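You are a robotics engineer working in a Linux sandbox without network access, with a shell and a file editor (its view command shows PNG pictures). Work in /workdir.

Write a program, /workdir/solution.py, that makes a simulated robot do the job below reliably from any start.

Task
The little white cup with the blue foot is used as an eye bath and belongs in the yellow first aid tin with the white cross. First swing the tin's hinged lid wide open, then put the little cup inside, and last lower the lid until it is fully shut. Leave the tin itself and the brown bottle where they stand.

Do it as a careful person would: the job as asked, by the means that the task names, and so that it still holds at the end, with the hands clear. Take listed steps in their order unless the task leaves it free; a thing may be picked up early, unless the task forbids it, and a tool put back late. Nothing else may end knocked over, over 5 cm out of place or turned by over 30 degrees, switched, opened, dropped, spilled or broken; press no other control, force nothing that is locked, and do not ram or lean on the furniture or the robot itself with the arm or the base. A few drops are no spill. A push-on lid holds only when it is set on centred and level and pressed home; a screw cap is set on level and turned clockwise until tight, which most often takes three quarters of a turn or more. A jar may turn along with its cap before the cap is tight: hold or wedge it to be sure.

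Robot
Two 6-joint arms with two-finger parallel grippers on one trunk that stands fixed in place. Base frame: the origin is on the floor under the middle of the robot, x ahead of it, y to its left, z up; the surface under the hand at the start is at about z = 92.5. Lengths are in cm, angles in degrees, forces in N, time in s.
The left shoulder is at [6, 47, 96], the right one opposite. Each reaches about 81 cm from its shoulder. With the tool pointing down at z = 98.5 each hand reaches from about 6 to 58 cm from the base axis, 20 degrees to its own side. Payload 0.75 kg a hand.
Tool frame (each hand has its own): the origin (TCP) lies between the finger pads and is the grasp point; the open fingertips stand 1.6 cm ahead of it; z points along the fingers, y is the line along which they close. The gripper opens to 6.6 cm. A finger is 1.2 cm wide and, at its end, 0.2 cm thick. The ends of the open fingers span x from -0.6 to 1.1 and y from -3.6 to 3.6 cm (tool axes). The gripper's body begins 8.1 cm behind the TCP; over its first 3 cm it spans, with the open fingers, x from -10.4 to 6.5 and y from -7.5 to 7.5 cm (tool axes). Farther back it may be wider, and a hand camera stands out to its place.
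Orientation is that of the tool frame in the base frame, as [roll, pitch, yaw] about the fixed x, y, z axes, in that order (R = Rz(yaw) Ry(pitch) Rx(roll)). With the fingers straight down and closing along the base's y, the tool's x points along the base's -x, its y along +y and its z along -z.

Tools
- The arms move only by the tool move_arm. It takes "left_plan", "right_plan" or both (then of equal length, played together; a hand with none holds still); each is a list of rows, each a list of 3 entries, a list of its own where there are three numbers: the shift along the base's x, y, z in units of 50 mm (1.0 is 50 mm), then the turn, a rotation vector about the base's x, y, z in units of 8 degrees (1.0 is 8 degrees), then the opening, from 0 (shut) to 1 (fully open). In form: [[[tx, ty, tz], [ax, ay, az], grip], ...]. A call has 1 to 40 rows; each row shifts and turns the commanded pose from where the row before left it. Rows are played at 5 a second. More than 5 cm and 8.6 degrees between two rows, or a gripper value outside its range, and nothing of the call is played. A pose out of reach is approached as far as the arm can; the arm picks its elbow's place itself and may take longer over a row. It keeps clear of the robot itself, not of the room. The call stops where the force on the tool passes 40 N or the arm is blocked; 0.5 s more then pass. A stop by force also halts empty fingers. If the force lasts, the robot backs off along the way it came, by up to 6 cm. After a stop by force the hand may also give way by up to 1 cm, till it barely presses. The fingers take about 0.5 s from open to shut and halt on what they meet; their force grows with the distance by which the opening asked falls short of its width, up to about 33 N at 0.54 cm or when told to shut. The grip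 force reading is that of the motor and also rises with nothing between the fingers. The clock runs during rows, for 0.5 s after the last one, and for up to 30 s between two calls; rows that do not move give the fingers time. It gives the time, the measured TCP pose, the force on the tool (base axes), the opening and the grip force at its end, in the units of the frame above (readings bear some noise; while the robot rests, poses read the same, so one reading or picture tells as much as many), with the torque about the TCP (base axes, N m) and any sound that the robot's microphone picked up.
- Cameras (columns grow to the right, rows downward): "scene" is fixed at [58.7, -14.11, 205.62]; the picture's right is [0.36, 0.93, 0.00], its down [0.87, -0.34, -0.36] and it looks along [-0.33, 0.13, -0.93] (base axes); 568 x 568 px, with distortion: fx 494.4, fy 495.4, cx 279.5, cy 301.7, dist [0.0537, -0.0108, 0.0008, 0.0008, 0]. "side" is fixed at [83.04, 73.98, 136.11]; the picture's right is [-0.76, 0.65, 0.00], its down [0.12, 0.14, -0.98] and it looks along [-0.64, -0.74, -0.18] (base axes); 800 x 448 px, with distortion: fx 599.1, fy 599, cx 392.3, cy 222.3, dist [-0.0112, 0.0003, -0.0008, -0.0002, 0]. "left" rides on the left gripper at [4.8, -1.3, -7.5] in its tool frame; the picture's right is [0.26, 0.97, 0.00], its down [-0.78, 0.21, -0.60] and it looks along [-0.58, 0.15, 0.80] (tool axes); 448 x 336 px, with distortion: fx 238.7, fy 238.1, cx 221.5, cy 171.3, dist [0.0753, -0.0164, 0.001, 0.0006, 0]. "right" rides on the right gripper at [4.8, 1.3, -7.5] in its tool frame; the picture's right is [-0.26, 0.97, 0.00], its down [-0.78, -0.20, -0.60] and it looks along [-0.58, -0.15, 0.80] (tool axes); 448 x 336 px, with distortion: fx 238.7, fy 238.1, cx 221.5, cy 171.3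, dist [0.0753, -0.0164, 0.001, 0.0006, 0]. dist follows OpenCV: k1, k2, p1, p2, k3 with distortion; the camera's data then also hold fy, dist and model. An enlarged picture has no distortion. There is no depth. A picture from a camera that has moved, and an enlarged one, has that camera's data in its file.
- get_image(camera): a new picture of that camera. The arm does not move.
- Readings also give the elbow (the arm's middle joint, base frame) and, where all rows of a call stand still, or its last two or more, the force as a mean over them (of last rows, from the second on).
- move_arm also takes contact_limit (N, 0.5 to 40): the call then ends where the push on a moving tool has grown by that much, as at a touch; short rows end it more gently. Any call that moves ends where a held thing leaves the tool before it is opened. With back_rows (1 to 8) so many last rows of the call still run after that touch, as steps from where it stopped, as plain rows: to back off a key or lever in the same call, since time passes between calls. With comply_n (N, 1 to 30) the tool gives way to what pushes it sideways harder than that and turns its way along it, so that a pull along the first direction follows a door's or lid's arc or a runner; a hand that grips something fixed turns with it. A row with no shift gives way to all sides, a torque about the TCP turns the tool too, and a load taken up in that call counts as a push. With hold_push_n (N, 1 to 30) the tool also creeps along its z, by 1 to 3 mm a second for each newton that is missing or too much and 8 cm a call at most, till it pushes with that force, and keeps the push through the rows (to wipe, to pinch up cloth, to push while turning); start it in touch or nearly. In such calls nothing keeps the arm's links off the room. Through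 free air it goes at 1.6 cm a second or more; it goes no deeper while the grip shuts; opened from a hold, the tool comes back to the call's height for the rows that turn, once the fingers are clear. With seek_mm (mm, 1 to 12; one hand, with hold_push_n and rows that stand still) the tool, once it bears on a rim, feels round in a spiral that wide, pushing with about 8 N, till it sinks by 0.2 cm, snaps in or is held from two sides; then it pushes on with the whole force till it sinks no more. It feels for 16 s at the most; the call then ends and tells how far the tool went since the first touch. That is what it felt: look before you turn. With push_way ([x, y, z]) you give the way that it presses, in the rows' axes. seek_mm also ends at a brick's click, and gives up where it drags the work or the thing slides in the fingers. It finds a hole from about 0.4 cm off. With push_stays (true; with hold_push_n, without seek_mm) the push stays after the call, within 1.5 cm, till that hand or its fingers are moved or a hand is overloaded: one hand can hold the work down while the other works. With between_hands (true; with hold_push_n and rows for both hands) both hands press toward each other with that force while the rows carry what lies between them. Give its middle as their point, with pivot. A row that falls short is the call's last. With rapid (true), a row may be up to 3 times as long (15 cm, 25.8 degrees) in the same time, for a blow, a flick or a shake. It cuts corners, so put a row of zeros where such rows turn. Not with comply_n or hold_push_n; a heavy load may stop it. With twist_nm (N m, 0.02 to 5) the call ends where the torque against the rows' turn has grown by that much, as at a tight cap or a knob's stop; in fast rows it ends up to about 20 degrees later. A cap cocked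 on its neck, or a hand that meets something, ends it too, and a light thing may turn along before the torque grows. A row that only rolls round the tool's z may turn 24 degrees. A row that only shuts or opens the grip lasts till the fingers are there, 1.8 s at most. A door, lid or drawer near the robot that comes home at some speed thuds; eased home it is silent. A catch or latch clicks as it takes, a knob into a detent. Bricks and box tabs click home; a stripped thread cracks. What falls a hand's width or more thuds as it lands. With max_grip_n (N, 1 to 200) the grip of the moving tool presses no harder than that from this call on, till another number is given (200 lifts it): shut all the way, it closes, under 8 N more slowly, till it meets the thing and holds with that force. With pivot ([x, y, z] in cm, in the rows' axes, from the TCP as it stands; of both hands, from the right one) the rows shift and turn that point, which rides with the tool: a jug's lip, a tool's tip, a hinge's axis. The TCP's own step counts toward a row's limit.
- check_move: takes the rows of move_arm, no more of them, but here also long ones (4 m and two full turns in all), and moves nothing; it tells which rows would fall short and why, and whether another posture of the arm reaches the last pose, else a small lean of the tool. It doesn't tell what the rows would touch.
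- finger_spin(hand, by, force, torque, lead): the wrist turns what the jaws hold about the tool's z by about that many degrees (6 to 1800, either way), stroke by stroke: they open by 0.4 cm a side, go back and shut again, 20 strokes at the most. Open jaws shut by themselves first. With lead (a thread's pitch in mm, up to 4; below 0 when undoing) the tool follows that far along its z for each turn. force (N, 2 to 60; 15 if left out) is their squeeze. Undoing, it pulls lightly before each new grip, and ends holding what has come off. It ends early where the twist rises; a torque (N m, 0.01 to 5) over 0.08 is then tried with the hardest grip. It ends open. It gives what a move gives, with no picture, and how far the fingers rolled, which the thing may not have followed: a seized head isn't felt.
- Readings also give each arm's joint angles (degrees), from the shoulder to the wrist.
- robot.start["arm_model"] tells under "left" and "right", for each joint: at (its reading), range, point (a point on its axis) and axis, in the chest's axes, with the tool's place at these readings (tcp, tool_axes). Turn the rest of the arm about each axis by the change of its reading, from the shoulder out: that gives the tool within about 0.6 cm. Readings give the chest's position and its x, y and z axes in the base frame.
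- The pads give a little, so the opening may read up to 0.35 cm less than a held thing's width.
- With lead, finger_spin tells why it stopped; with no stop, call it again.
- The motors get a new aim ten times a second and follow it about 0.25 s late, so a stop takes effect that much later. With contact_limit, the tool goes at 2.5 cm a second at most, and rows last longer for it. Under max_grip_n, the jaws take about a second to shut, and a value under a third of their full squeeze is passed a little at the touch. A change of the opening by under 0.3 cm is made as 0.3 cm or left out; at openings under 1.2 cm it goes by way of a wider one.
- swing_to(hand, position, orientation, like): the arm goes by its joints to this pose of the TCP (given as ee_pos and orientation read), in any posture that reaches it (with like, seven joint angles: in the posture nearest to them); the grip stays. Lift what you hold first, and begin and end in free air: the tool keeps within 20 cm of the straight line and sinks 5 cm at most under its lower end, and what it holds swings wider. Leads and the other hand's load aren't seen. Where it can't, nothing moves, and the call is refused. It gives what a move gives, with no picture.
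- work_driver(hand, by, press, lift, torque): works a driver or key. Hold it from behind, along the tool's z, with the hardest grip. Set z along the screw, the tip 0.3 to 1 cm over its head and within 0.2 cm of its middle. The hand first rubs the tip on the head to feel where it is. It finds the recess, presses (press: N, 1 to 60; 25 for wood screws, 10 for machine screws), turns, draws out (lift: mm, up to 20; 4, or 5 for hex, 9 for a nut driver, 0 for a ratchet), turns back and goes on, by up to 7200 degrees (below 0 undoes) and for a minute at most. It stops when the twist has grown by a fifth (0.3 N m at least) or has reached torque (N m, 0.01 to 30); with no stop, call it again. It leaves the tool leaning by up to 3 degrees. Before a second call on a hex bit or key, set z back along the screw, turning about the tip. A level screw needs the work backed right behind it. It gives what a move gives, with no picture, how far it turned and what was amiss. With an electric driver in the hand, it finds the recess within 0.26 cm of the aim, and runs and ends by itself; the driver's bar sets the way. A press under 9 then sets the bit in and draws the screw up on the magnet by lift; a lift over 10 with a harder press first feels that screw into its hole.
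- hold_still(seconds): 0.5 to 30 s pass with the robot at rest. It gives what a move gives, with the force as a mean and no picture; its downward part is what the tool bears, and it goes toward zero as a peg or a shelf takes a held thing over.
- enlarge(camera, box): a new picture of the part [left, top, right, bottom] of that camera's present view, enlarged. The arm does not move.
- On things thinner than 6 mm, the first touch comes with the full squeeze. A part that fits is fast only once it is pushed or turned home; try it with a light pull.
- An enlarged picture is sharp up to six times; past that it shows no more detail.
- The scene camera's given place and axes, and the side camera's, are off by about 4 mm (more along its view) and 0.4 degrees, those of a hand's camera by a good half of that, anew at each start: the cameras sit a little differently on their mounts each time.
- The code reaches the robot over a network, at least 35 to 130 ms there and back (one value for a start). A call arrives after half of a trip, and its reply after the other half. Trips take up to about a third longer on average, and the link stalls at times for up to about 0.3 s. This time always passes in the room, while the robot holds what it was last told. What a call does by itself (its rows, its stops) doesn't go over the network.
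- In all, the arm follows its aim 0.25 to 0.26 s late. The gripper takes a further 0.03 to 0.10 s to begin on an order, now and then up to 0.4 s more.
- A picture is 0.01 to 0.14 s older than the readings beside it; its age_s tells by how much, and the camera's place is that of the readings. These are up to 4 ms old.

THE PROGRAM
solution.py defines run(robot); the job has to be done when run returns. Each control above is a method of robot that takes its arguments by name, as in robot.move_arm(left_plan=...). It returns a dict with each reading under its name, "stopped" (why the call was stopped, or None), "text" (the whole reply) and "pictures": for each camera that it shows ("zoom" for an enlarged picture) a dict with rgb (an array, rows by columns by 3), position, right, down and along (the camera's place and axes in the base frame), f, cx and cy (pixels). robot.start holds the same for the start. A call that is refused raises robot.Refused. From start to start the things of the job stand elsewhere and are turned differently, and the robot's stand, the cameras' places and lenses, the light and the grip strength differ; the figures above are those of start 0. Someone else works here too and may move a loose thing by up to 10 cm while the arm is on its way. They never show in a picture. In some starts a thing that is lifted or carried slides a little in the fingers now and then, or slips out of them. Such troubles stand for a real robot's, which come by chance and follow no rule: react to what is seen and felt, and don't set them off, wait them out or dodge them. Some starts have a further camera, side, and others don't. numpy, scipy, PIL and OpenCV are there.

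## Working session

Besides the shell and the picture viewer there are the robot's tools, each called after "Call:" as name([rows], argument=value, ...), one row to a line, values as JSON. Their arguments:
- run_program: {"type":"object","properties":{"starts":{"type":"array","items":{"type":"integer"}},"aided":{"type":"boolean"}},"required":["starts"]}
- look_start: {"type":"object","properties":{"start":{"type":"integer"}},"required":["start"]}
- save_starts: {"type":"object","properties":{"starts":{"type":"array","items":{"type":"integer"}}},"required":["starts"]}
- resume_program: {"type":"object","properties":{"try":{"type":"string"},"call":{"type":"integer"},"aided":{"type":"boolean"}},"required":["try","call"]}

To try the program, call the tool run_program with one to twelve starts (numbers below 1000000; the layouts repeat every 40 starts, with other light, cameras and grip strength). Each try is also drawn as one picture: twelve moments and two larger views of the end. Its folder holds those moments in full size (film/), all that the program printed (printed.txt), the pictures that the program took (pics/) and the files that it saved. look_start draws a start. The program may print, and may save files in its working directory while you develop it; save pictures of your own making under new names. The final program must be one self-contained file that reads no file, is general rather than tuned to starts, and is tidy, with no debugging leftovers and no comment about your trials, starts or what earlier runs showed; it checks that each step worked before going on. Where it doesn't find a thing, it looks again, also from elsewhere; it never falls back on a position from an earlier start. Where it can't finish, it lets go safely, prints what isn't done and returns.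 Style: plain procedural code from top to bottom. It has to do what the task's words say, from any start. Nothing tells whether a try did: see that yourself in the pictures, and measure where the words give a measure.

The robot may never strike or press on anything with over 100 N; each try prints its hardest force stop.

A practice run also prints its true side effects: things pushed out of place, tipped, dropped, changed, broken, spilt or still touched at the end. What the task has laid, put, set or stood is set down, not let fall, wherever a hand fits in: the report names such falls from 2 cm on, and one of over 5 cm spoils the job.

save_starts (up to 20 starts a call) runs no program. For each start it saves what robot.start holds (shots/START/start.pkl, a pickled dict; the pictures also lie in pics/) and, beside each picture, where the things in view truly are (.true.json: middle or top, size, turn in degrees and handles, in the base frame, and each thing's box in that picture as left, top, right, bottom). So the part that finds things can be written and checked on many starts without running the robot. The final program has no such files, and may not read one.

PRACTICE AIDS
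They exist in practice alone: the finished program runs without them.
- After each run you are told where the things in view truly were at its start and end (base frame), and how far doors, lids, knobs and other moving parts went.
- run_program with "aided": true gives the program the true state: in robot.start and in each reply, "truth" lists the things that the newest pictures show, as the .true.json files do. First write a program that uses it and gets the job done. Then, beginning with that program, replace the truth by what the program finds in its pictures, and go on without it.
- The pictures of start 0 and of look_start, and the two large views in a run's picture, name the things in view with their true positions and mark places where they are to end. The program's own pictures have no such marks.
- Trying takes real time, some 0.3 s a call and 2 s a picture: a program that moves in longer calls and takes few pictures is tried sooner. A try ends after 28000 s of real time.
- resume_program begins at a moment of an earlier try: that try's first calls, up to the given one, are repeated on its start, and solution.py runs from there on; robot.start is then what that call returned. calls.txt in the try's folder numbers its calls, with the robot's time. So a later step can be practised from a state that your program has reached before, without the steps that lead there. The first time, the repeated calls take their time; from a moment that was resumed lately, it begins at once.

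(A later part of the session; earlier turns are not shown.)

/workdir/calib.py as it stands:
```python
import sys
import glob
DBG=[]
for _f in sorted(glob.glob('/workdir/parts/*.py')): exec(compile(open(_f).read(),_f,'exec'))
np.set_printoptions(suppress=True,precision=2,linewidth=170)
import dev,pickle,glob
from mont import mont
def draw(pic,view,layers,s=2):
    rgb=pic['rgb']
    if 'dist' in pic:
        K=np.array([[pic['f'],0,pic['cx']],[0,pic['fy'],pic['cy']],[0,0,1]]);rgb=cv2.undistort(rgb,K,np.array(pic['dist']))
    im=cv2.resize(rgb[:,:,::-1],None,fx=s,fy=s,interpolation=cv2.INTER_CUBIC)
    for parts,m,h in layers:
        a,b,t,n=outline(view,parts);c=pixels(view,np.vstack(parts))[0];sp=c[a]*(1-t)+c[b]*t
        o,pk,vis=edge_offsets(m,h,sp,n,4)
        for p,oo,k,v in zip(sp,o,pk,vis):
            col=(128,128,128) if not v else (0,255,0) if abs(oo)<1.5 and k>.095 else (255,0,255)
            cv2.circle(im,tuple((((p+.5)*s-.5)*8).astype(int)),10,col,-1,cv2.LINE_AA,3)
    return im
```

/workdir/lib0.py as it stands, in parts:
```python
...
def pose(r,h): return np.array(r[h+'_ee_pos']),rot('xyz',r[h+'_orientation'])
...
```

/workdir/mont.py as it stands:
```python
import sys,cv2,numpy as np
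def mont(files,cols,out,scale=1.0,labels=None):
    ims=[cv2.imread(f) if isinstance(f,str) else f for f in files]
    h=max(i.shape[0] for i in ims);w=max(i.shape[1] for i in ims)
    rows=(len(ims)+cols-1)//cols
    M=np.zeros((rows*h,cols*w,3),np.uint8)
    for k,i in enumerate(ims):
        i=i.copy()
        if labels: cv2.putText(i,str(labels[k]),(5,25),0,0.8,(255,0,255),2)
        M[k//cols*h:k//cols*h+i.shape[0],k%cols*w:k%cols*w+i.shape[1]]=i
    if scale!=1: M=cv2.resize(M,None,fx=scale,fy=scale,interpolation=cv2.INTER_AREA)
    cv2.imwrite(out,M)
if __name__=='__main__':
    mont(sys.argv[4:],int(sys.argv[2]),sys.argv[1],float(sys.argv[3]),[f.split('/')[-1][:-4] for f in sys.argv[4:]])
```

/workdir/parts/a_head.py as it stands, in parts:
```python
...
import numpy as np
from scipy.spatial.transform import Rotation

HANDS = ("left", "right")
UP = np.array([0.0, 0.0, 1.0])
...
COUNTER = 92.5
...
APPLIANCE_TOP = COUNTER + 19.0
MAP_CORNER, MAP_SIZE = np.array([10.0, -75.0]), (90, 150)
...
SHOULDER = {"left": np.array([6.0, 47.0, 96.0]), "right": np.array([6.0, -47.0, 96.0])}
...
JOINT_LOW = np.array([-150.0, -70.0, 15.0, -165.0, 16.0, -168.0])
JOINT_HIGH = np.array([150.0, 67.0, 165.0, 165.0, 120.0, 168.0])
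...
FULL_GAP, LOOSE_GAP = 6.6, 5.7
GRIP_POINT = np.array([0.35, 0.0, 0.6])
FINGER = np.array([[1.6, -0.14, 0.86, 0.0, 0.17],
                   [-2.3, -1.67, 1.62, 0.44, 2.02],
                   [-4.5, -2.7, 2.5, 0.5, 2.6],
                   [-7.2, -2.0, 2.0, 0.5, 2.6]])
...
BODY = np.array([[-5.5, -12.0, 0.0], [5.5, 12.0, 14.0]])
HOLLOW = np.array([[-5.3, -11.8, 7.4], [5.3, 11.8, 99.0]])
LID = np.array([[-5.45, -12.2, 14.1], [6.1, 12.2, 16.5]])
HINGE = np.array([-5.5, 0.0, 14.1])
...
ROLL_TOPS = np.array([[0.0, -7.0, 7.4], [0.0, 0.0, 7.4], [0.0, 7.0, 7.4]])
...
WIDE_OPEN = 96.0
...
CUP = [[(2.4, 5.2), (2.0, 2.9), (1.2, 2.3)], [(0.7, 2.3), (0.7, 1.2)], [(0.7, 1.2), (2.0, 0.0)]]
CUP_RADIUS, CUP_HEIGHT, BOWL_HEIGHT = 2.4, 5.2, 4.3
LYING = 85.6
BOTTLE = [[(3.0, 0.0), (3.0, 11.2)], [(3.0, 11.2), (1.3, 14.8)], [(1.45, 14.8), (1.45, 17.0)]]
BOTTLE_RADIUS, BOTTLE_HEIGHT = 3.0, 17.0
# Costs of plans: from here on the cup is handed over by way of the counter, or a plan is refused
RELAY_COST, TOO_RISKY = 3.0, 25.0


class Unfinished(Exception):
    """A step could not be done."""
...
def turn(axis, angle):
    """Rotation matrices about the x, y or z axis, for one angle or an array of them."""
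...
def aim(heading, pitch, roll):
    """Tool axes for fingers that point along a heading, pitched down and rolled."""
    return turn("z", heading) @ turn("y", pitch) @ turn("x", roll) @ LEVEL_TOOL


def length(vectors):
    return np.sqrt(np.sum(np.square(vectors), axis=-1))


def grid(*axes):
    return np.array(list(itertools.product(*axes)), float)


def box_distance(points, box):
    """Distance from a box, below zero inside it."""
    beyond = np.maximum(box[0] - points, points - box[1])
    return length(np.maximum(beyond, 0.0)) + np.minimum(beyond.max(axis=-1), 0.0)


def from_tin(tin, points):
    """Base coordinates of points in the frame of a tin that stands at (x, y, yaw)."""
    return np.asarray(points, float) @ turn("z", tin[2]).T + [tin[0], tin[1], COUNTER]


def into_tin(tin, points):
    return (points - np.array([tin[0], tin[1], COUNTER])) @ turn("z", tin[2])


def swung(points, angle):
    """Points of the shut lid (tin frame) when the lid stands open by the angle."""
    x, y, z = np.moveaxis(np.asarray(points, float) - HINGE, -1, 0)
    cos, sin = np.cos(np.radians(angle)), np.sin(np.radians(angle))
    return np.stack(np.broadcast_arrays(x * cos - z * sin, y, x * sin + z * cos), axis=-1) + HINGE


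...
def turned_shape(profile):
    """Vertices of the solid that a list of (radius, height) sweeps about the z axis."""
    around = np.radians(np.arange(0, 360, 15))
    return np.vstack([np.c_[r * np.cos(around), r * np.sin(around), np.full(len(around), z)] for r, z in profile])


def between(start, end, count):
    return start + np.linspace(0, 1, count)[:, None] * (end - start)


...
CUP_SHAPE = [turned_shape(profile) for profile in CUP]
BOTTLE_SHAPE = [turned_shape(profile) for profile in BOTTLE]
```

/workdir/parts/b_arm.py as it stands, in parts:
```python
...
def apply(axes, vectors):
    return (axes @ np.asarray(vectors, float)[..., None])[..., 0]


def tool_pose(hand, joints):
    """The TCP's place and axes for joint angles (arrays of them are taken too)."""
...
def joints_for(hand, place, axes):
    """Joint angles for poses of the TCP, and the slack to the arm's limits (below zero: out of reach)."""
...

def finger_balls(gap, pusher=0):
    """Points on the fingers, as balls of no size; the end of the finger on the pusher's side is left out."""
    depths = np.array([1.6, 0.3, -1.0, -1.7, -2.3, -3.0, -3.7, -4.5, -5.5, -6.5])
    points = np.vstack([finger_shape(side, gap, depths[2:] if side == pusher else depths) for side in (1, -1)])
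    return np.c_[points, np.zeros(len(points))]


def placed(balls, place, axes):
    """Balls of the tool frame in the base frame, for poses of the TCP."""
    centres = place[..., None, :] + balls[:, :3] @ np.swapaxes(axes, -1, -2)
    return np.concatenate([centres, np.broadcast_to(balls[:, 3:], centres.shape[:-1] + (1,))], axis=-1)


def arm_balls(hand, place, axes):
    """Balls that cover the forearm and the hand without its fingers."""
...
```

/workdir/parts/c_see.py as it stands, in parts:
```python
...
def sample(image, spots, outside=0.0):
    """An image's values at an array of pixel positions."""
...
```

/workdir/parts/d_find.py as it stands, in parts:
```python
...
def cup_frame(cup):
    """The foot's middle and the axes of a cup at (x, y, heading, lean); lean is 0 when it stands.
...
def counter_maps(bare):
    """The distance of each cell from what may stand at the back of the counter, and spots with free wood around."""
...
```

View /workdir/v/a.png

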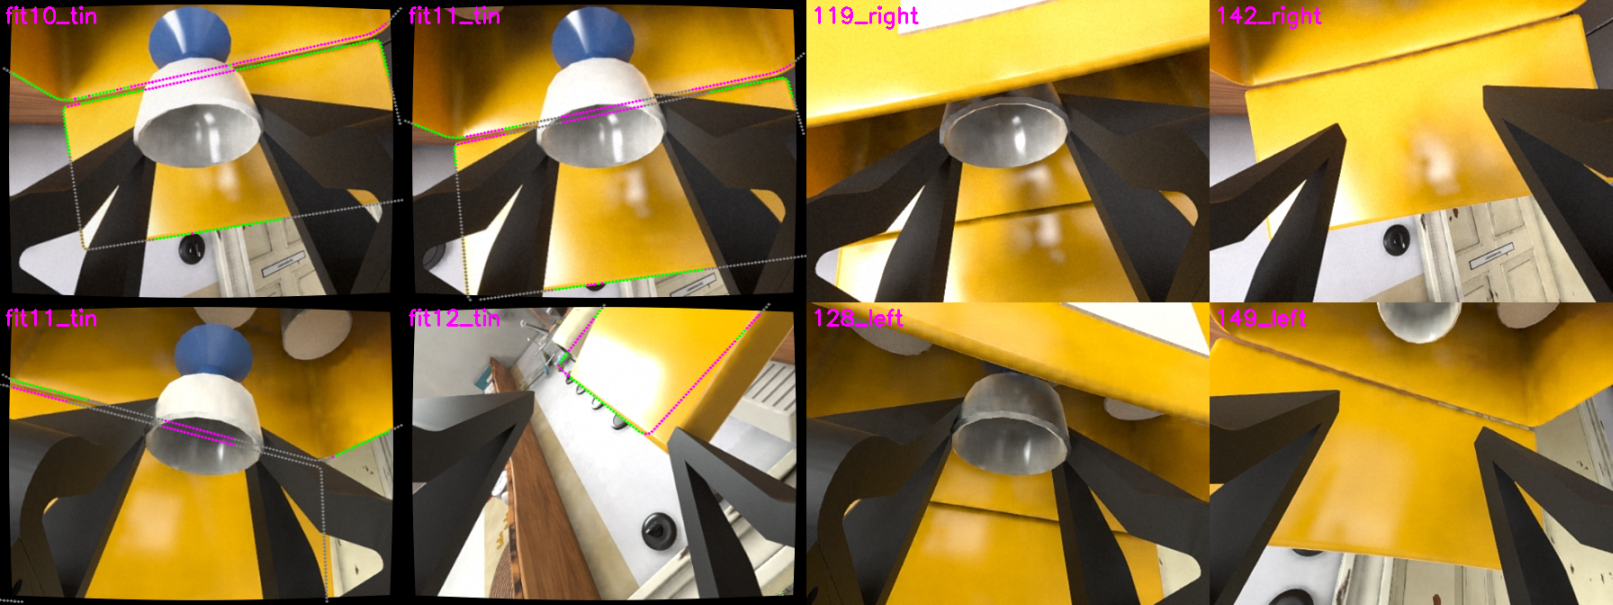

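```bash
cd /workdir; python3 -c "import scipy,sys;print(scipy.__version__,sys.version)"; mkdir -p old; cp -r parts old/parts1; cat > parts/e_plan.py <<'E'
# ---------------------------------------------------------------- choosing poses and paths

def cylinder_distance(points, aside, top):
    """Distance from an upright thing, given the distance beside it and the height of its top."""
    above = points[..., 2] - top
    return np.hypot(np.maximum(aside, 0), np.maximum(above, 0)) + np.minimum(np.maximum(aside, above), 0)


def clearance(room, balls, lid):
    """The least distance of balls from the counter and the things on it, and from its cluttered back."""
    centres = balls[..., :3]
    distances = [centres[..., 2] - COUNTER]
    if room["tin"] is not None:
        local = into_tin(room["tin"], centres)
        distances += [np.maximum(box_distance(local, BODY), -box_distance(local, HOLLOW)),
                      box_distance(swung(local, -np.asarray(lid)[..., None]), LID)]
    for name, radius, height in (("bottle", BOTTLE_RADIUS + 0.5, BOTTLE_HEIGHT), ("cup", CUP_RADIUS + 1, CUP_HEIGHT)):
        if room[name] is not None:
            distances.append(cylinder_distance(centres, length(centres[..., :2] - room[name][:2]) - radius, COUNTER + height))
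    aside = sample(room["clutter"], (centres[..., :2] - MAP_CORNER)[..., ::-1], 20.0)
    return ((np.min(distances, axis=0) - balls[..., 3]).min(axis=-1),
            (cylinder_distance(centres, aside, APPLIANCE_TOP) - balls[..., 3]).min(axis=-1))


def tightness(margin, wanted):
    """No cost for the wanted margin or more, and a steeply rising one for less."""
    return np.maximum(wanted / np.maximum(margin, 0.1) - 1, 0) + 20 * np.maximum(0.1 - margin, 0)


def pose_risks(room, hand, places, axes, lid, tips, tip_room):
    """For poses of the TCP, a cost for the nearness of the arm's limits and of things to the arm and its tips."""
    arm, arm_back = clearance(room, arm_balls(hand, places, axes), lid)
    tip, tip_back = clearance(room, placed(tips, places, axes), lid)
    return (tightness(joints_for(hand, places, axes)[1], 3.5) + tightness(arm, max(tip_room, 3.0))
            + tightness(tip, tip_room) + 0.5 * np.maximum(3.0 - np.minimum(arm_back, tip_back), 0))


def path_risks(room, hand, places, axes, lid, tips, tip_room):
    """The worst risk along each of many short paths; very high for those that the arm can't follow."""
    axes = np.broadcast_to(axes, places.shape + (3,))
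    joints, slack = joints_for(hand, places, axes)
    able = (slack.min(axis=1) > 0.1) & (np.abs(np.diff(joints, axis=1)).max(axis=(1, 2), initial=0) < 70)
    risks = 1000 - slack.min(axis=1)
    if able.any():
        risks[able] = pose_risks(room, hand, places[able], axes[able], lid, tips, tip_room).max(axis=1)
    return risks


def search(cost, bounds):
    """The least cost within bounds and the numbers that give it; cost takes many rows of numbers at once."""
    tried = np.random.default_rng(0).uniform(*np.transpose(bounds), (250 * len(bounds), len(bounds)))
    best = differential_evolution(lambda numbers: cost(numbers.T), bounds, init=tried[np.argsort(cost(tried))[:50]],
                                  maxiter=6 * len(bounds), vectorized=True, updating="deferred", polish=False, seed=0)
    return best.fun, best.x


def cheapest(options, what):
    """The rest of the option with the least cost, which comes first in each."""
    cost, *rest = min(options, key=lambda option: option[0])
    DBG.append(cost)
    if cost > TOO_RISKY:
        raise Unfinished("no arm can safely reach " + what)
    return rest


def plan_travel(room, hand, start, goal, tips):
    """Poses from one set of joint angles to another, raised on the way as far as the things in between need."""
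    paths = []
    for early, shoulder, elbow, level in grid((0, 0.15, 0.33), (0, -5, -10, -17, -26), (-10, 0, 10, 20), (0, 1)):
        detour = np.array([0, shoulder, elbow, 0, -level * (shoulder + elbow), 0])
        first, second = (np.clip(start + share * (goal - start) + detour, JOINT_LOW + 4, JOINT_HIGH - 4)
                         for share in (early, 1 - early))
        paths.append(np.vstack([between(start, first, 8), between(first, second, 24), between(second, goal, 8)]))
    places, axes = tool_pose(hand, np.array(paths))
    risks = pose_risks(room, hand, places, axes, room["lid"], tips, FREE_ROOM + 1)
    best = np.argmin(risks.max(axis=1) + 3 * risks.mean(axis=1) + 0.02 * length(np.diff(places, axis=1)).sum(axis=1))
    if risks[best].max() > max(TOO_RISKY, risks[best, 0] + 1, risks[best, -1] + 1):
        raise Unfinished(f"there is no free way for the {hand} arm")
    return list(zip(places[best], axes[best]))


def view_costs(camera, places, axes, points):
    """The share of the points that a hand camera would miss from each pose."""
    mount, along = camera
    toward = (points - places[:, None]) @ axes - mount
    aside = np.degrees(np.arccos(np.clip(toward @ along / length(toward), -1, 1)))
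    return np.mean(np.clip((aside - 30) / 15, 0, 1) + aside / 300, axis=-1)


def plan_staging(room, hand, camera, place, axes, tips, points):
    """A place in free air with a view of the points, joined by a clear straight way to a pose close to the work."""
    def cost(offsets):
        way = place + offsets[:, None] * np.linspace(0.1, 1.0, 7)[:, None]
        return (2 * pose_risks(room, hand, way, axes, room["lid"], tips, 1.5).mean(axis=1)
                + 2 * pose_risks(room, hand, way[:, -1], axes, room["lid"], tips, FREE_ROOM)
                + 3 * view_costs(camera, way[:, -1], axes, points) + 0.08 * length(offsets))
    return place + search(cost, [(-16, 16), (-16, 16), (-5, 16)])[1]


def plan_look(room, cameras, point, toward, distance):
    """A hand and its pose for a look at a point from about that direction and distance."""
    axes = aim(*grid(np.arange(-120, 121, 15), np.arange(0, 91, 15), np.arange(-180, 180, 45)).T)
    options = []
    for hand, (mount, along) in cameras.items():
        places = point - axes @ (mount + distance * along)
        costs = (path_risks(room, hand, places[:, None], axes[:, None], room["lid"], finger_balls(FULL_GAP), FREE_ROOM + 1)
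                 + 10 * (1 + axes @ along @ toward))
        options.append((costs.min(), hand, places[costs.argmin()], axes[costs.argmin()]))
    return cheapest(options, "a place to look from")


def lifting_path(room, side, numbers):
    """Places, axes and lid angles that take the lower fingertip up the wall, under the lip, round the hinge and away.

    The numbers are the place along the lip and the hand's slant to the wall, its pitch and its lean.
    """
    tin, lid, wall = room["tin"], room["lid"], BODY[1, 0]
    across, slant, pitch, lean = np.moveaxis(numbers, -1, 0)[..., None]
    axes = aim(tin[2] + 180 + slant, pitch, lean - 90 * side)
    toward_wall = np.sign(-axes[..., :1, 0] * 0 - (axes[..., 0] @ turn("z", tin[2])[:, 0])[..., None])
    tip = [FINGER[0, 1:3].mean(), side * FULL_GAP / 2, FINGER[0, 0]] + toward_wall * [np.ptp(FINGER[0, 1:3]) / 2, 0, 0]
    climb = swung([[wall + 2.0, 0, 12.0], [wall + 1.5, 0, 10.5], [wall + 0.7, 0, 11.5], [wall, 0, 13.2]], lid)
    angles = lid + (WIDE_OPEN - lid) * np.r_[0.0, 0.07, 0.14, np.linspace(0.25, 1, 9)]
    radii = np.interp(angles, (0, 14, 34), (wall - HINGE[0], wall - HINGE[0] - 0.2, 9.7))
    arc = swung(HINGE + radii[:, None] * [1, 0, 0], angles)
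    points = np.vstack([climb, arc, arc[-1] + [2.5, 0.0, 0.0]]) + across[..., None] * [0, 1, 0]
    back = np.r_[3.0, 1.0, np.zeros(len(climb) + len(arc) - 2), 3.0]
    places = from_tin(tin, points) - apply(axes, tip) - back[:, None] * axes[..., 2]
    return places, np.broadcast_to(axes, places.shape + (3,)), np.r_[[lid] * len(climb), angles, WIDE_OPEN]


def plan_opening(room, cameras):
    """The hand and its path for lifting the lid."""
    options, some = [], [0, 1, 3, 6, 8, 10, 12, 14, -2, -1]
    for hand, side in itertools.product(HANDS, (1, -1)):
        def cost(numbers):
            places, axes, lids = lifting_path(room, side, numbers)
            across, slant, pitch, lean = numbers.T
            camera_out = into_tin(room["tin"], places[:, 3] + axes[:, 3] @ cameras[hand][0])[:, 0] - BODY[1, 0]
            return (path_risks(room, hand, places[:, some], axes[:, some], lids[some], finger_balls(FULL_GAP, side), 0.7)
                    + (slant / 70) ** 4 + ((pitch - 8) / 18) ** 2 + (lean / 30) ** 2 + (across / 11) ** 6
                    + 0.5 * np.maximum(6 - camera_out, 0))
        least, numbers = search(cost, [(-11.2, 11.2), (-100, 100), (-5, 35), (-25, 25)])
        options.append((least, hand, *lifting_path(room, side, numbers)))
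        DBG.append((hand, side, least, numbers))
    return cheapest(options, "the lip of the lid")


def shutting_path(room, numbers, steps):
    """Places, axes and lid angles that bring the shut fingers behind the lid, lower it and rise again.

    The numbers are the place along the lid, the hand's heading, pitch and roll, and its pitch at the end.
    """
    across, heading, pitch, roll, last_pitch = np.moveaxis(numbers, -1, 0)[..., None]
    done = np.r_[0.0, 0.0, np.linspace(0, 1, steps), 1.0]
    lids = room["lid"] * (1 - done)
    axes = aim(heading, pitch + done * (last_pitch - pitch), roll)
    points = np.tile([HINGE[0] + 9.0, 0.0, LID[1, 2] + 0.3], (len(done), 1))
    points[[0, 1, -1]] += [[1.5, 0.0, 2.0], [0.0, 0.0, 1.6], [0.0, 0.0, 2.0]]
    back = np.r_[4.0, np.zeros(steps + 1), 2.0]
    tips = from_tin(room["tin"], swung(points + across[..., None] * [0, 1, 0], lids))
    return tips - axes @ [FINGER[0, 1:3].mean(), 0.0, FINGER[0, 0]] - back[:, None] * axes[..., 2], axes, lids


def plan_shutting(room):
    """The hand and its path for lowering the lid."""
    options = []
    for hand in HANDS:
        def cost(numbers):
            across, _, pitch, roll, last_pitch = numbers.T
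            return (path_risks(room, hand, *shutting_path(room, numbers, 5), finger_balls(0.0, 1, -1), 0.8)
                    + 0.5 * (across / 10) ** 4 + 0.3 * (roll / 180) ** 2 + 0.5 * (1 - last_pitch / 90) ** 2
                    + 0.5 * ((last_pitch - pitch) / 45) ** 2)
        least, numbers = search(cost, [(-10, 10), (-135, 135), (0, 90), (-190, 190), (30, 90)])
        options.append((least, hand, *shutting_path(room, numbers, 13)))
        DBG.append((hand, least, numbers))
    return cheapest(options, "the back of the lid")


def picking_path(cup, grips, spins):
    """Places and axes that come to a cup and rise with it, for grips (poses of the TCP in the cup's frame)."""
    foot, frame = cup_frame(cup)
    frames = frame @ turn("z", spins)
    grasp, axes = foot + apply(frames, grips[0]), frames @ grips[1]
    return np.stack([grasp - 7.5 * axes[..., 2], grasp - 3.5 * axes[..., 2], grasp, grasp + 5 * UP], axis=-2), axes


def picking_costs(room, hand, cup, grips):
    """For each grip the least cost of picking the cup up, and the turn about the cup's axis that gives it."""
    spins = np.arange(0, 360, 10)
    places, axes = picking_path(cup, [part[:, None] for part in grips], spins)
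    risks = path_risks(dict(room, cup=None), hand, places.reshape(-1, 4, 3), axes.reshape(-1, 1, 3, 3), room["lid"],
                       finger_balls(FULL_GAP), 1.2).reshape(-1, len(spins))
    return risks.min(axis=1) + 1.5 * (1 + grips[1][:, 2, 2]), spins[risks.argmin(axis=1)]


def lowering_path(seat, numbers):
    """The cup's foot and axes on its way down to a seat (the same two at rest there).

    The numbers are its turn about its axis, its nod and lean, its offset from the seat, and the nod and offset
    that it has on top of these at the start.
    """
    spin, nod, lean, x, y, z, first_nod, first_x, first_y = np.moveaxis(numbers, -1, 0)[..., None]
    ahead = np.linspace(1, 0, 5)
    frames = seat[1][..., None, :, :] @ turn("z", spin) @ turn("y", nod + ahead * first_nod) @ turn("x", lean)
    rise = z + FOOT_RADIUS * np.radians(np.hypot(nod, lean)) + ahead * 8.5
    return seat[0][..., None, :] + np.stack([x + ahead * first_x, y + ahead * first_y, rise], axis=-1), frames


def hand_path(feet, frames, grip):
    return feet + apply(frames, grip[0][..., None, :]), frames @ grip[1][..., None, :, :]


def plan_lowering(room, hand, grips, grip_costs, seats):
    """The least cost of setting the cup on one of the seats (foot, axes, cost), with the grip, seat and path."""
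    room = dict(room, cup=None)
    feet, frames, seat_costs = (np.array(part) for part in zip(*seats))

    def cost(numbers):
        grip, seat = numbers[:, :2].astype(int).T
        _, nod, lean, x, y, z, first_nod, first_x, first_y = numbers[:, 2:].T
        path = lowering_path((feet[seat], frames[seat]), numbers[:, 2:])
        return (path_risks(room, hand, *hand_path(*path, [part[grip] for part in grips]), room["lid"], finger_balls(LOOSE_GAP), 1.3)
                + tightness(clearance(room, placed(CUP_BALLS, *path), room["lid"])[0].min(axis=1), 1.8)
                + grip_costs[grip] + seat_costs[seat] + (nod / 10) ** 2 + (lean / 5) ** 2 + (x * x + y * y) / 0.4
                + (z / 0.8) ** 2 + (first_nod / 25) ** 2 + (first_x ** 2 + first_y ** 2) / 15)

    least, numbers = search(cost, [(0, len(grip_costs) - 0.01), (0, len(seats) - 0.01), (-270, 270), (-16, 16), (-9, 9),
                                   (-0.7, 0.7), (-0.7, 0.7), (0, 1.3), (-25, 25), (-4, 4), (-4, 4)])
    grip, seat = numbers[:2].astype(int)
    DBG.append((hand, least, numbers))
    return least, grip, seats[seat], lowering_path((feet[seat], frames[seat]), numbers[2:])


def tin_seats(room):
    """The floor of the tin is taken by bandage rolls, so the cup is stood on one of them."""
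    return [(top, np.eye(3), 0.0) for top in from_tin(room["tin"], ROLL_TOPS)]


def counter_seats(room, hand, onward_hand, onward_grip):
    """Free spots from which the cup can be taken on; a lying cup may first be turned with its mouth to the arm."""
    seats = []
    for spot in room["free spots"]:
        cost = picking_costs(room, onward_hand, np.r_[spot, 0, 0], onward_grip)[0][0]
        seats.append((*cup_frame(np.r_[spot, 0, 0]), cost))
        if room["cup"][3]:
            heading = np.degrees(np.arctan2(*(SHOULDER[hand][:2] - spot)[::-1]))
            seats.append((*cup_frame(np.r_[spot, heading, LYING]), cost + 2 * RELAY_COST))
    return sorted(seats, key=lambda seat: seat[2])


def plan_carrying(room):
    """The hand, its grip and turn for picking the cup up, and the seats to take it to.

    Where no hand does well both at the cup and in the tin, the cup is first taken to a better spot on the counter.
    """
    picks = {hand: picking_costs(room, hand, room["cup"], GRIPS) for hand in HANDS}
    options = [(*plan_lowering(room, hand, GRIPS, picks[hand][0], tin_seats(room))[:2], hand, tin_seats(room)) for hand in HANDS]
    direct = min(option[0] for option in options)
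    if direct > RELAY_COST and len(room["free spots"]):
        onward, grip, last = min((*plan_lowering(room, hand, GRIPS, 1.5 * (1 + GRIPS[1][:, 2, 2]), tin_seats(room))[:2], hand)
                                 for hand in HANDS)
        for hand in HANDS if direct > onward + RELAY_COST else ():
            seats = counter_seats(room, hand, last, [part[[grip]] for part in GRIPS])
            cost, first_grip, seat, _ = plan_lowering(room, hand, GRIPS, picks[hand][0], seats)
            options.append((cost + onward + RELAY_COST, first_grip, hand, [seat]))
    grip, hand, seats = cheapest(options, "the cup and the tin")
    return hand, [part[grip] for part in GRIPS], picks[hand][1][grip], seats


E
python3 - <<'E'
import re
p='/workdir/parts/a_head.py';s=open(p).read()
s=s.replace("from scipy.spatial.transform","from scipy.optimize import differential_evolution\nfrom scipy.spatial.transform")
s=s.replace("CUP_RADIUS, CUP_HEIGHT, BOWL_HEIGHT = 2.4, 5.2, 4.3","CUP_RADIUS, FOOT_RADIUS, CUP_HEIGHT, BOWL_HEIGHT = 2.4, 2.0, 5.2, 4.3\nCUP_BALLS = np.array([[0.0, 0.0, 4.2, 2.4], [1.4, 1.4, 1.8, 0.0], [1.4, -1.4, 1.8, 0.0], [-1.4, 1.4, 1.8, 0.0], [-1.4, -1.4, 1.8, 0.0]])")
s=s.replace("RELAY_COST, TOO_RISKY = 3.0, 25.0","RELAY_COST, TOO_RISKY = 3.0, 25.0\nFREE_ROOM = 5.0")
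s=s.replace("BOTTLE_SHAPE = [turned_shape(profile) for profile in BOTTLE]\n","""BOTTLE_SHAPE = [turned_shape(profile) for profile in BOTTLE]
GRIP_AXES = aim(0, np.arange(35, 146, 5), 0)
GRIPS = (BOWL_HEIGHT * UP - GRIP_AXES @ GRIP_POINT, GRIP_AXES)
""")
open(p,'w').write(s)
p='/workdir/parts/b_arm.py';s=open(p).read()
s=s.replace('def finger_balls(gap, pusher=0):','def finger_balls(gap, *pushers):').replace("the end of the finger on the pusher's side is left out","the ends of the fingers on the pushers' sides are left out").replace("if side == pusher","if side in pushers")
open(p,'w').write(s)
p='/workdir/parts/e_plan.py';s=open(p).read()
s=s.replace('np.sign(-axes[..., :1, 0] * 0 - (axes[..., 0] @ turn("z", tin[2])[:, 0])[..., None])','-np.sign(axes[..., 0] @ turn("z", tin[2])[:, :1])')
open(p,'w').write(s)
E
cat > t_plan.py <<'E'
from calib import *
import calib,time
W=pickle.load(open('worlds.pkl','rb'))
CAMS={'left':(np.array([4.8,-1.3,-7.5]),np.array([-.58,.15,.8])),'right':(np.array([4.8,1.3,-7.5]),np.array([-.58,-.15,.8]))}
def hpr(A,yaw=0):
    z=A[:,2];h=np.degrees(np.arctan2(z[1],z[0]));p=np.degrees(np.arcsin(-z[2]))
    M=aim(h,p,0).T@A;r=np.degrees(np.arctan2(M[1,0],M[0,0]))
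    return f"{(h-yaw+180)%360-180:4.0f} {p:2.0f} {r:4.0f}"
def world(s,lid):
    room=dict(W[s],lid=lid,**counter_maps(W[s]['bare']))
    sp=room['free spots'];room['free spots']=sp[box_distance(into_tin(room['tin'],sp),BODY)>7][:,:2]
    return room
def margins(room,hand,P,A,lid,tips):
    A=np.broadcast_to(A,P.shape+(3,))
    return f"slack {joints_for(hand,P,A)[1].min():.1f} arm {clearance(room,arm_balls(hand,P,A),lid)[0].min():.1f} tip {clearance(room,placed(tips,P,A),lid)[0].min():.1f} back {clearance(room,arm_balls(hand,P,A),lid)[1].min():.1f}"
np.set_printoptions(precision=1)
if __name__=='__main__':
  for s in map(int,sys.argv[2:]) if sys.argv[2:] else range(40):
    o=f"{s:2d} tin {W[s]['tin'].round(0)} "
    for w in sys.argv[1]:
        t0=time.time();calib.DBG.clear()
        try:
            if w=='o':
                room=world(s,0.);h,P,A,L=plan_opening(room,CAMS);b=min(calib.DBG[:-1],key=lambda d:d[2]);o+=f"| open {h[0]} {b[1]} {b[3]} "+margins(room,h,P,A,L,finger_balls(FULL_GAP,b[1]))
            if w=='c':
                room=world(s,WIDE_OPEN);h,g,spin,seats=plan_carrying(room);c=calib.DBG[-1]
                l,_,seat,path=plan_lowering(room,h,[x[None] for x in g],np.zeros(1),seats);n=calib.DBG[-1][2];calib.DBG.append(c)
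                P,A=hand_path(*path,g)
                o+=f"| cup {room['cup'][:2].round(0)} {h[0]} {hpr(A[-1])} {'RELAY '+str(seats[0][0][:2]) if len(seats)==1 else int(n[1])} {n[3:]} l={l:.1f} "+margins(dict(room,cup=None),h,P,A,96,finger_balls(LOOSE_GAP))
            if w=='s':
                room=dict(world(s,WIDE_OPEN),cup=None);h,P,A,L=plan_shutting(room);b=min(calib.DBG[:-1],key=lambda d:d[1]);o+=f"| shut {h[0]} {b[2]} "+margins(room,h,P,A,L,finger_balls(0,1,-1))
        except Unfinished as e: o+='| FAIL '+w+str(min(calib.DBG[:-1],key=lambda d:d[-2]))
        o+=f" c={calib.DBG[-1]:.1f} {time.time()-t0:.0f}s "
    print(o,flush=True)
E
export OMP_NUM_THREADS=1; (python3 t_plan.py o > /tmp/o.txt 2>&1 &); python3 t_plan.py s > /tmp/s.txt 2>&1; sleep 20; cat /tmp/o.txt /tmp/s.txt
```

```text
1.16.1 3.13.15 (main, Aug  5 2026, 12:25:43) [GCC 15.3.0]
 0 tin [34. 10. 17.] | open l -1 [ 4.1 42.5  1.  13.7] slack 3.2 arm 3.6 tip 0.7 back 5.9 c=0.6 3s 
 1 tin [  56.   13. -124.] | open l -1 [ -4.8 -26.8   7.6  -0.6] slack 3.5 arm 3.6 tip 1.0 back 14.2 c=0.0 2s 
 2 tin [ 40.  14. -42.] | open r 1 [ -6.5 -48.   -1.5 -13. ] slack 3.5 arm 3.2 tip 0.7 back 24.0 c=0.7 2s 
 3 tin [  38.   18. -151.] | open l -1 [ 0.1 -3.7  8.  -0.1] slack 3.5 arm 6.1 tip 1.2 back 17.7 c=0.0 3s 
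 4 tin [ 42.   6. -59.] | open r 1 [ -5.8 -37.7  -0.3  -7.9] slack 3.5 arm 3.0 tip 0.9 back 16.6 c=0.4 2s 
 5 tin [43.  6. -7.] | open r 1 [-10.3 -69.6  24.1  18.6] slack 2.3 arm 2.3 tip 0.7 back 10.2 c=3.4 2s 
 6 tin [56. 22. 33.] | open l -1 [10.  60.2 -1.1 11.7] slack 2.6 arm 5.8 tip 0.5 back 2.3 c=1.9 2s 
 7 tin [ 41.   1. -84.] | open r 1 [ -6.7 -13.6   0.1  -6.6] slack 3.4 arm 3.0 tip 1.4 back 26.8 c=0.3 3s 
 8 tin [53.  3. -5.] | open l -1 [10.3 91.6 -1.3 14.6] slack 1.6 arm 5.7 tip 0.4 back 5.1 c=6.3 2s 
 9 tin [ 52.   7. -71.] | open r 1 [-10.1 -74.1   1.1  -1.3] slack 3.5 arm 3.1 tip 0.7 back 18.6 c=2.0 2s 
10 tin [ 40.   6. -50.] | open r 1 [ -6.6 -45.2   0.4  -8. ] slack 3.5 arm 3.1 tip 0.7 back 25.8 c=0.5 2s 
11 tin [ 43.  13. 112.] | open l 1 [ 1.2 -1.6  8.   0. ] slack 4.5 arm 6.6 tip 1.2 back 21.7 c=0.0 3s 
12 tin [  51.    0. -100.] | open r -1 [-4.1 -9.8  7.7  0.3] slack 3.6 arm 6.2 tip 1.2 back 20.0 c=0.0 3s 
13 tin [40.  4. 35.] | open l -1 [ 5.7 36.   0.6 15.5] slack 3.5 arm 4.2 tip 0.7 back 7.7 c=0.5 2s 
14 tin [59. 13. 27.] | open l -1 [10.6 58.6 -2.2 19. ] slack 3.2 arm 5.6 tip 0.6 back 9.6 c=2.1 1s 
15 tin [53. 26. 89.] | open l 1 [ 3.8 19.   8.1  0.5] slack 9.1 arm 5.2 tip 1.2 back 3.0 c=0.0 2s 
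16 tin [ 34.  17. -22.] | open r 1 [-10.2 -65.2  -0.9  -8.7] slack 3.8 arm 3.0 tip 0.7 back 23.0 c=1.8 3s 
17 tin [ 43.  -3. -18.] | open r 1 [ -8.2 -58.3  -1.3 -11.9] slack 3.1 arm 2.1 tip 0.5 back 4.5 c=1.5 2s 
18 tin [ 57.   7. -64.] | open r 1 [ -7.1 -40.9  -4.6 -13.5] slack 3.6 arm 3.2 tip 1.0 back 14.2 c=0.9 1s 
19 tin [  47.   13. -179.] | open l -1 [-0.6 -0.2  8.  -0. ] slack 8.7 arm 6.4 tip 1.2 back 20.8 c=0.0 2s 
20 tin [ 41.  15. -94.] | open l 1 [ -5.7 -56.1   4.  -13.2] slack 2.3 arm 2.6 tip 0.3 back 20.6 c=1.2 2s 
21 tin [  42.   -1. -143.] | open r 1 [-1.7 -5.9  8.   0.1] slack 3.7 arm 6.6 tip 1.2 back 20.1 c=0.0 3s 
22 tin [ 44.  -8. -54.] | open r 1 [ -5.  -41.8   1.6 -12.8] slack 3.5 arm 3.4 tip 0.7 back 14.5 c=0.4 2s 
23 tin [60. 22. 13.] | open l -1 [10.1 92.9  1.3  9.6] slack 1.2 arm 6.2 tip 0.5 back -2.4 c=7.9 1s 
 0 tin [34. 10. 17.] | shut l [  1.9   2.4  42.9 -22.3  52.7] slack 3.5 arm 3.9 tip 0.8 back 20.6 c=0.1 2s 
 1 tin [  56.   13. -124.] | shut l [ -5.7 -79.   22.2 -27.5  42.8] slack 4.1 arm 3.3 tip 0.8 back 3.2 c=0.3 1s 
 2 tin [ 40.  14. -42.] | shut l [ -0.  -37.5  45.6   8.7  56.2] slack 8.6 arm 3.9 tip 0.8 back 18.2 c=0.1 1s 
 3 tin [  38.   18. -151.] | shut l [  -0.8 -101.7   27.3 -118.6   53.8] slack 3.8 arm 3.3 tip 0.8 back 11.6 c=0.4 1s 
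 4 tin [ 42.   6. -59.] | shut l [  0.5 -57.5  45.8   4.   53.5] slack 3.6 arm 3.5 tip 0.8 back 15.4 c=0.1 1s 
 5 tin [43.  6. -7.] | shut l [  2.6 -12.7  45.5 -12.   52.4] slack 3.5 arm 3.6 tip 0.8 back 17.2 c=0.1 1s 
 6 tin [56. 22. 33.] | shut l [  2.4  17.5  42.3 -21.5  48.5] slack 3.9 arm 3.3 tip 0.8 back 9.8 c=0.1 0s 
 7 tin [ 41.   1. -84.] | shut l [ -2.9 -77.9  42.7 -29.   49.5] slack 3.6 arm 3.6 tip 0.8 back 21.7 c=0.1 1s 
 8 tin [53.  3. -5.] | shut l [  5.8 -32.4  35.4 -36.1  42.9] slack 3.6 arm 3.0 tip 0.8 back 21.1 c=0.2 1s 
 9 tin [ 52.   7. -71.] | shut l [ -2.4 -50.   41.5 -35.5  44.9] slack 3.5 arm 3.2 tip 0.8 back 10.1 c=0.1 1s 
10 tin [ 40.   6. -50.] | shut l [  0.  -49.9  45.8  -0.4  53.9] slack 4.9 arm 3.6 tip 0.8 back 21.5 c=0.1 1s 
11 tin [ 43.  13. 112.] | shut r [ 7.4 73.1 23.4 17.2 37. ] slack 3.3 arm 3.0 tip 0.8 back 18.5 c=0.4 1s 
12 tin [  51.    0. -100.] | shut l [ -5.1 -66.   38.4 -35.7  42.4] slack 3.6 arm 3.0 tip 0.8 back 12.4 c=0.2 1s 
13 tin [40.  4. 35.] | shut r [-4.1 56.6 40.2 32.4 44. ] slack 3.7 arm 3.0 tip 0.8 back 21.5 c=0.2 1s 
14 tin [59. 13. 27.] | shut l [  4.9   0.6  37.1 -36.9  44.3] slack 3.6 arm 3.1 tip 0.8 back 22.0 c=0.2 0s 
15 tin [53. 26. 89.] | shut l [  7.   34.8  11.6 101.   42.8] slack 3.5 arm 3.5 tip 0.8 back 22.6 c=0.6 0s 
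16 tin [ 34.  17. -22.] | shut l [  0.2 -19.2  45.8   5.   55.1] slack 7.8 arm 3.7 tip 0.8 back 21.0 c=0.1 1s 
17 tin [ 43.  -3. -18.] | shut r [ -3.1   9.8  42.3 -42.4  51.6] slack 3.6 arm 3.4 tip 0.8 back 18.0 c=0.1 1s 
18 tin [ 57.   7. -64.] | shut l [ -7.6 -37.7  35.7 -27.4  40.2] slack 3.5 arm 3.0 tip 0.8 back 21.7 c=0.3 1s 
19 tin [  47.   13. -179.] | shut l [ -9.9 -94.1   0.7 -96.4  31.8] slack 1.8 arm 5.9 tip 0.2 back 10.8 c=2.7 0s 
20 tin [ 41.  15. -94.] | shut l [ -0.6 -93.4  45.9   1.   54.8] slack 4.5 arm 3.7 tip 0.8 back 12.5 c=0.1 1s 
21 tin [  42.   -1. -143.] | shut l [ -5.2 -98.   20.8 -27.4  43.5] slack 3.6 arm 3.1 tip 0.8 back 5.7 c=0.3 1s 
22 tin [ 44.  -8. -54.] | shut r [ -6.3 -11.1  18.   58.9  43. ] slack 3.9 arm 3.3 tip 0.8 back 18.5 c=0.4 1s 
23 tin [60. 22. 13.] | shut l [  2.8  -0.8  43.3 -21.9  47.5] slack 3.6 arm 3.1 tip 0.8 back 15.9 c=0.1 0s 
24 tin [  53.   24. -173.] | shut l [-10.  -81.7   0.4 -17.2  60.8] slack 1.2 arm 5.7 tip -0.0 back 2.2 c=4.8 0s 
25 tin [40.  2. 64.] | shut r [ 1.9 56.8 43.  31.8 45. ] slack 3.5 arm 3.0 tip 0.8 back 21.5 c=0.1 1s 
26 tin [  47.   13. -112.] | shut l [ -2.3 -83.3  42.5 -40.7  50.6] slack 3.7 arm 4.0 tip 0.8 back 15.2 c=0.1 1s 
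27 tin [  39.    7. -156.] | shut l [  -6.  -108.6   15.4  -21.4   40.1] slack 3.5 arm 3.0 tip 0.8 back 10.0 c=0.4 1s 
28 tin [ 36.   9. 176.] | shut r [  9.9 107.8   3.3   4.6  35.3] slack 2.8 arm 3.2 tip 0.5 back 13.3 c=1.4 1s 
29 tin [ 60.   8. 135.] | shut r [ 9.9 70.2 11.4 -7.1 30.2] slack 2.9 arm 2.8 tip 0.4 back 2.5 c=1.7 1s 
30 tin [48. -0. 58.] | shut r [ 5.5 50.9 37.5 38.4 41.3] slack 2.9 arm 2.7 tip 0.8 back 15.9 c=0.4 1s 
31 tin [  53.   13. -100.] | shut l [ -2.5 -71.   42.8 -42.6  50.4] slack 3.5 arm 3.9 tip 0.8 back 8.4 c=0.1 1s 
32 tin [ 50.   4. 116.] | shut r [ 6.  75.5 28.8 28.7 40.7] slack 3.7 arm 3.1 tip 0.8 back 9.1 c=0.3 1s 
33 tin [ 54.   2. -32.] | shut r [ -7.6  13.4  23.2 -26.7  40.1] slack 3.4 arm 2.9 tip 0.8 back 15.6 c=0.5 1s 
34 tin [ 50.   6. -92.] | shut l [ -2.5 -65.6  42.3 -41.2  46.8] slack 3.5 arm 3.5 tip 0.8 back 29.6 c=0.1 1s 
35 tin [50.  4. 21.] | shut l [  4.7  -7.5  36.5 -38.7  46. ] slack 3.6 arm 3.2 tip 0.8 back 22.8 c=0.2 1s 
36 tin [ 38.  -8. 158.] | shut r [  5.9 110.1  13.5  23.   39.6] slack 3.6 arm 3.0 tip 0.8 back 11.9 c=0.4 1s 
37 tin [52. 10. 89.] | shut r [ 9.7 56.5 29.3 -0.7 30.1] slack 2.2 arm 2.9 tip 0.6 back 24.8 c=1.3 1s 
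38 tin [ 49.   2. 144.] | shut r [ 7.4 92.5  9.4 88.4 42.7] slack 3.9 arm 2.7 tip 0.8 back 3.0 c=0.7 1s 
39 tin [43. -0. 46.] | shut r [-2.1 49.  43.  31.9 44.8] slack 3.5 arm 3.0 tip 0.9 back 20.1 c=0.1 1s 
```

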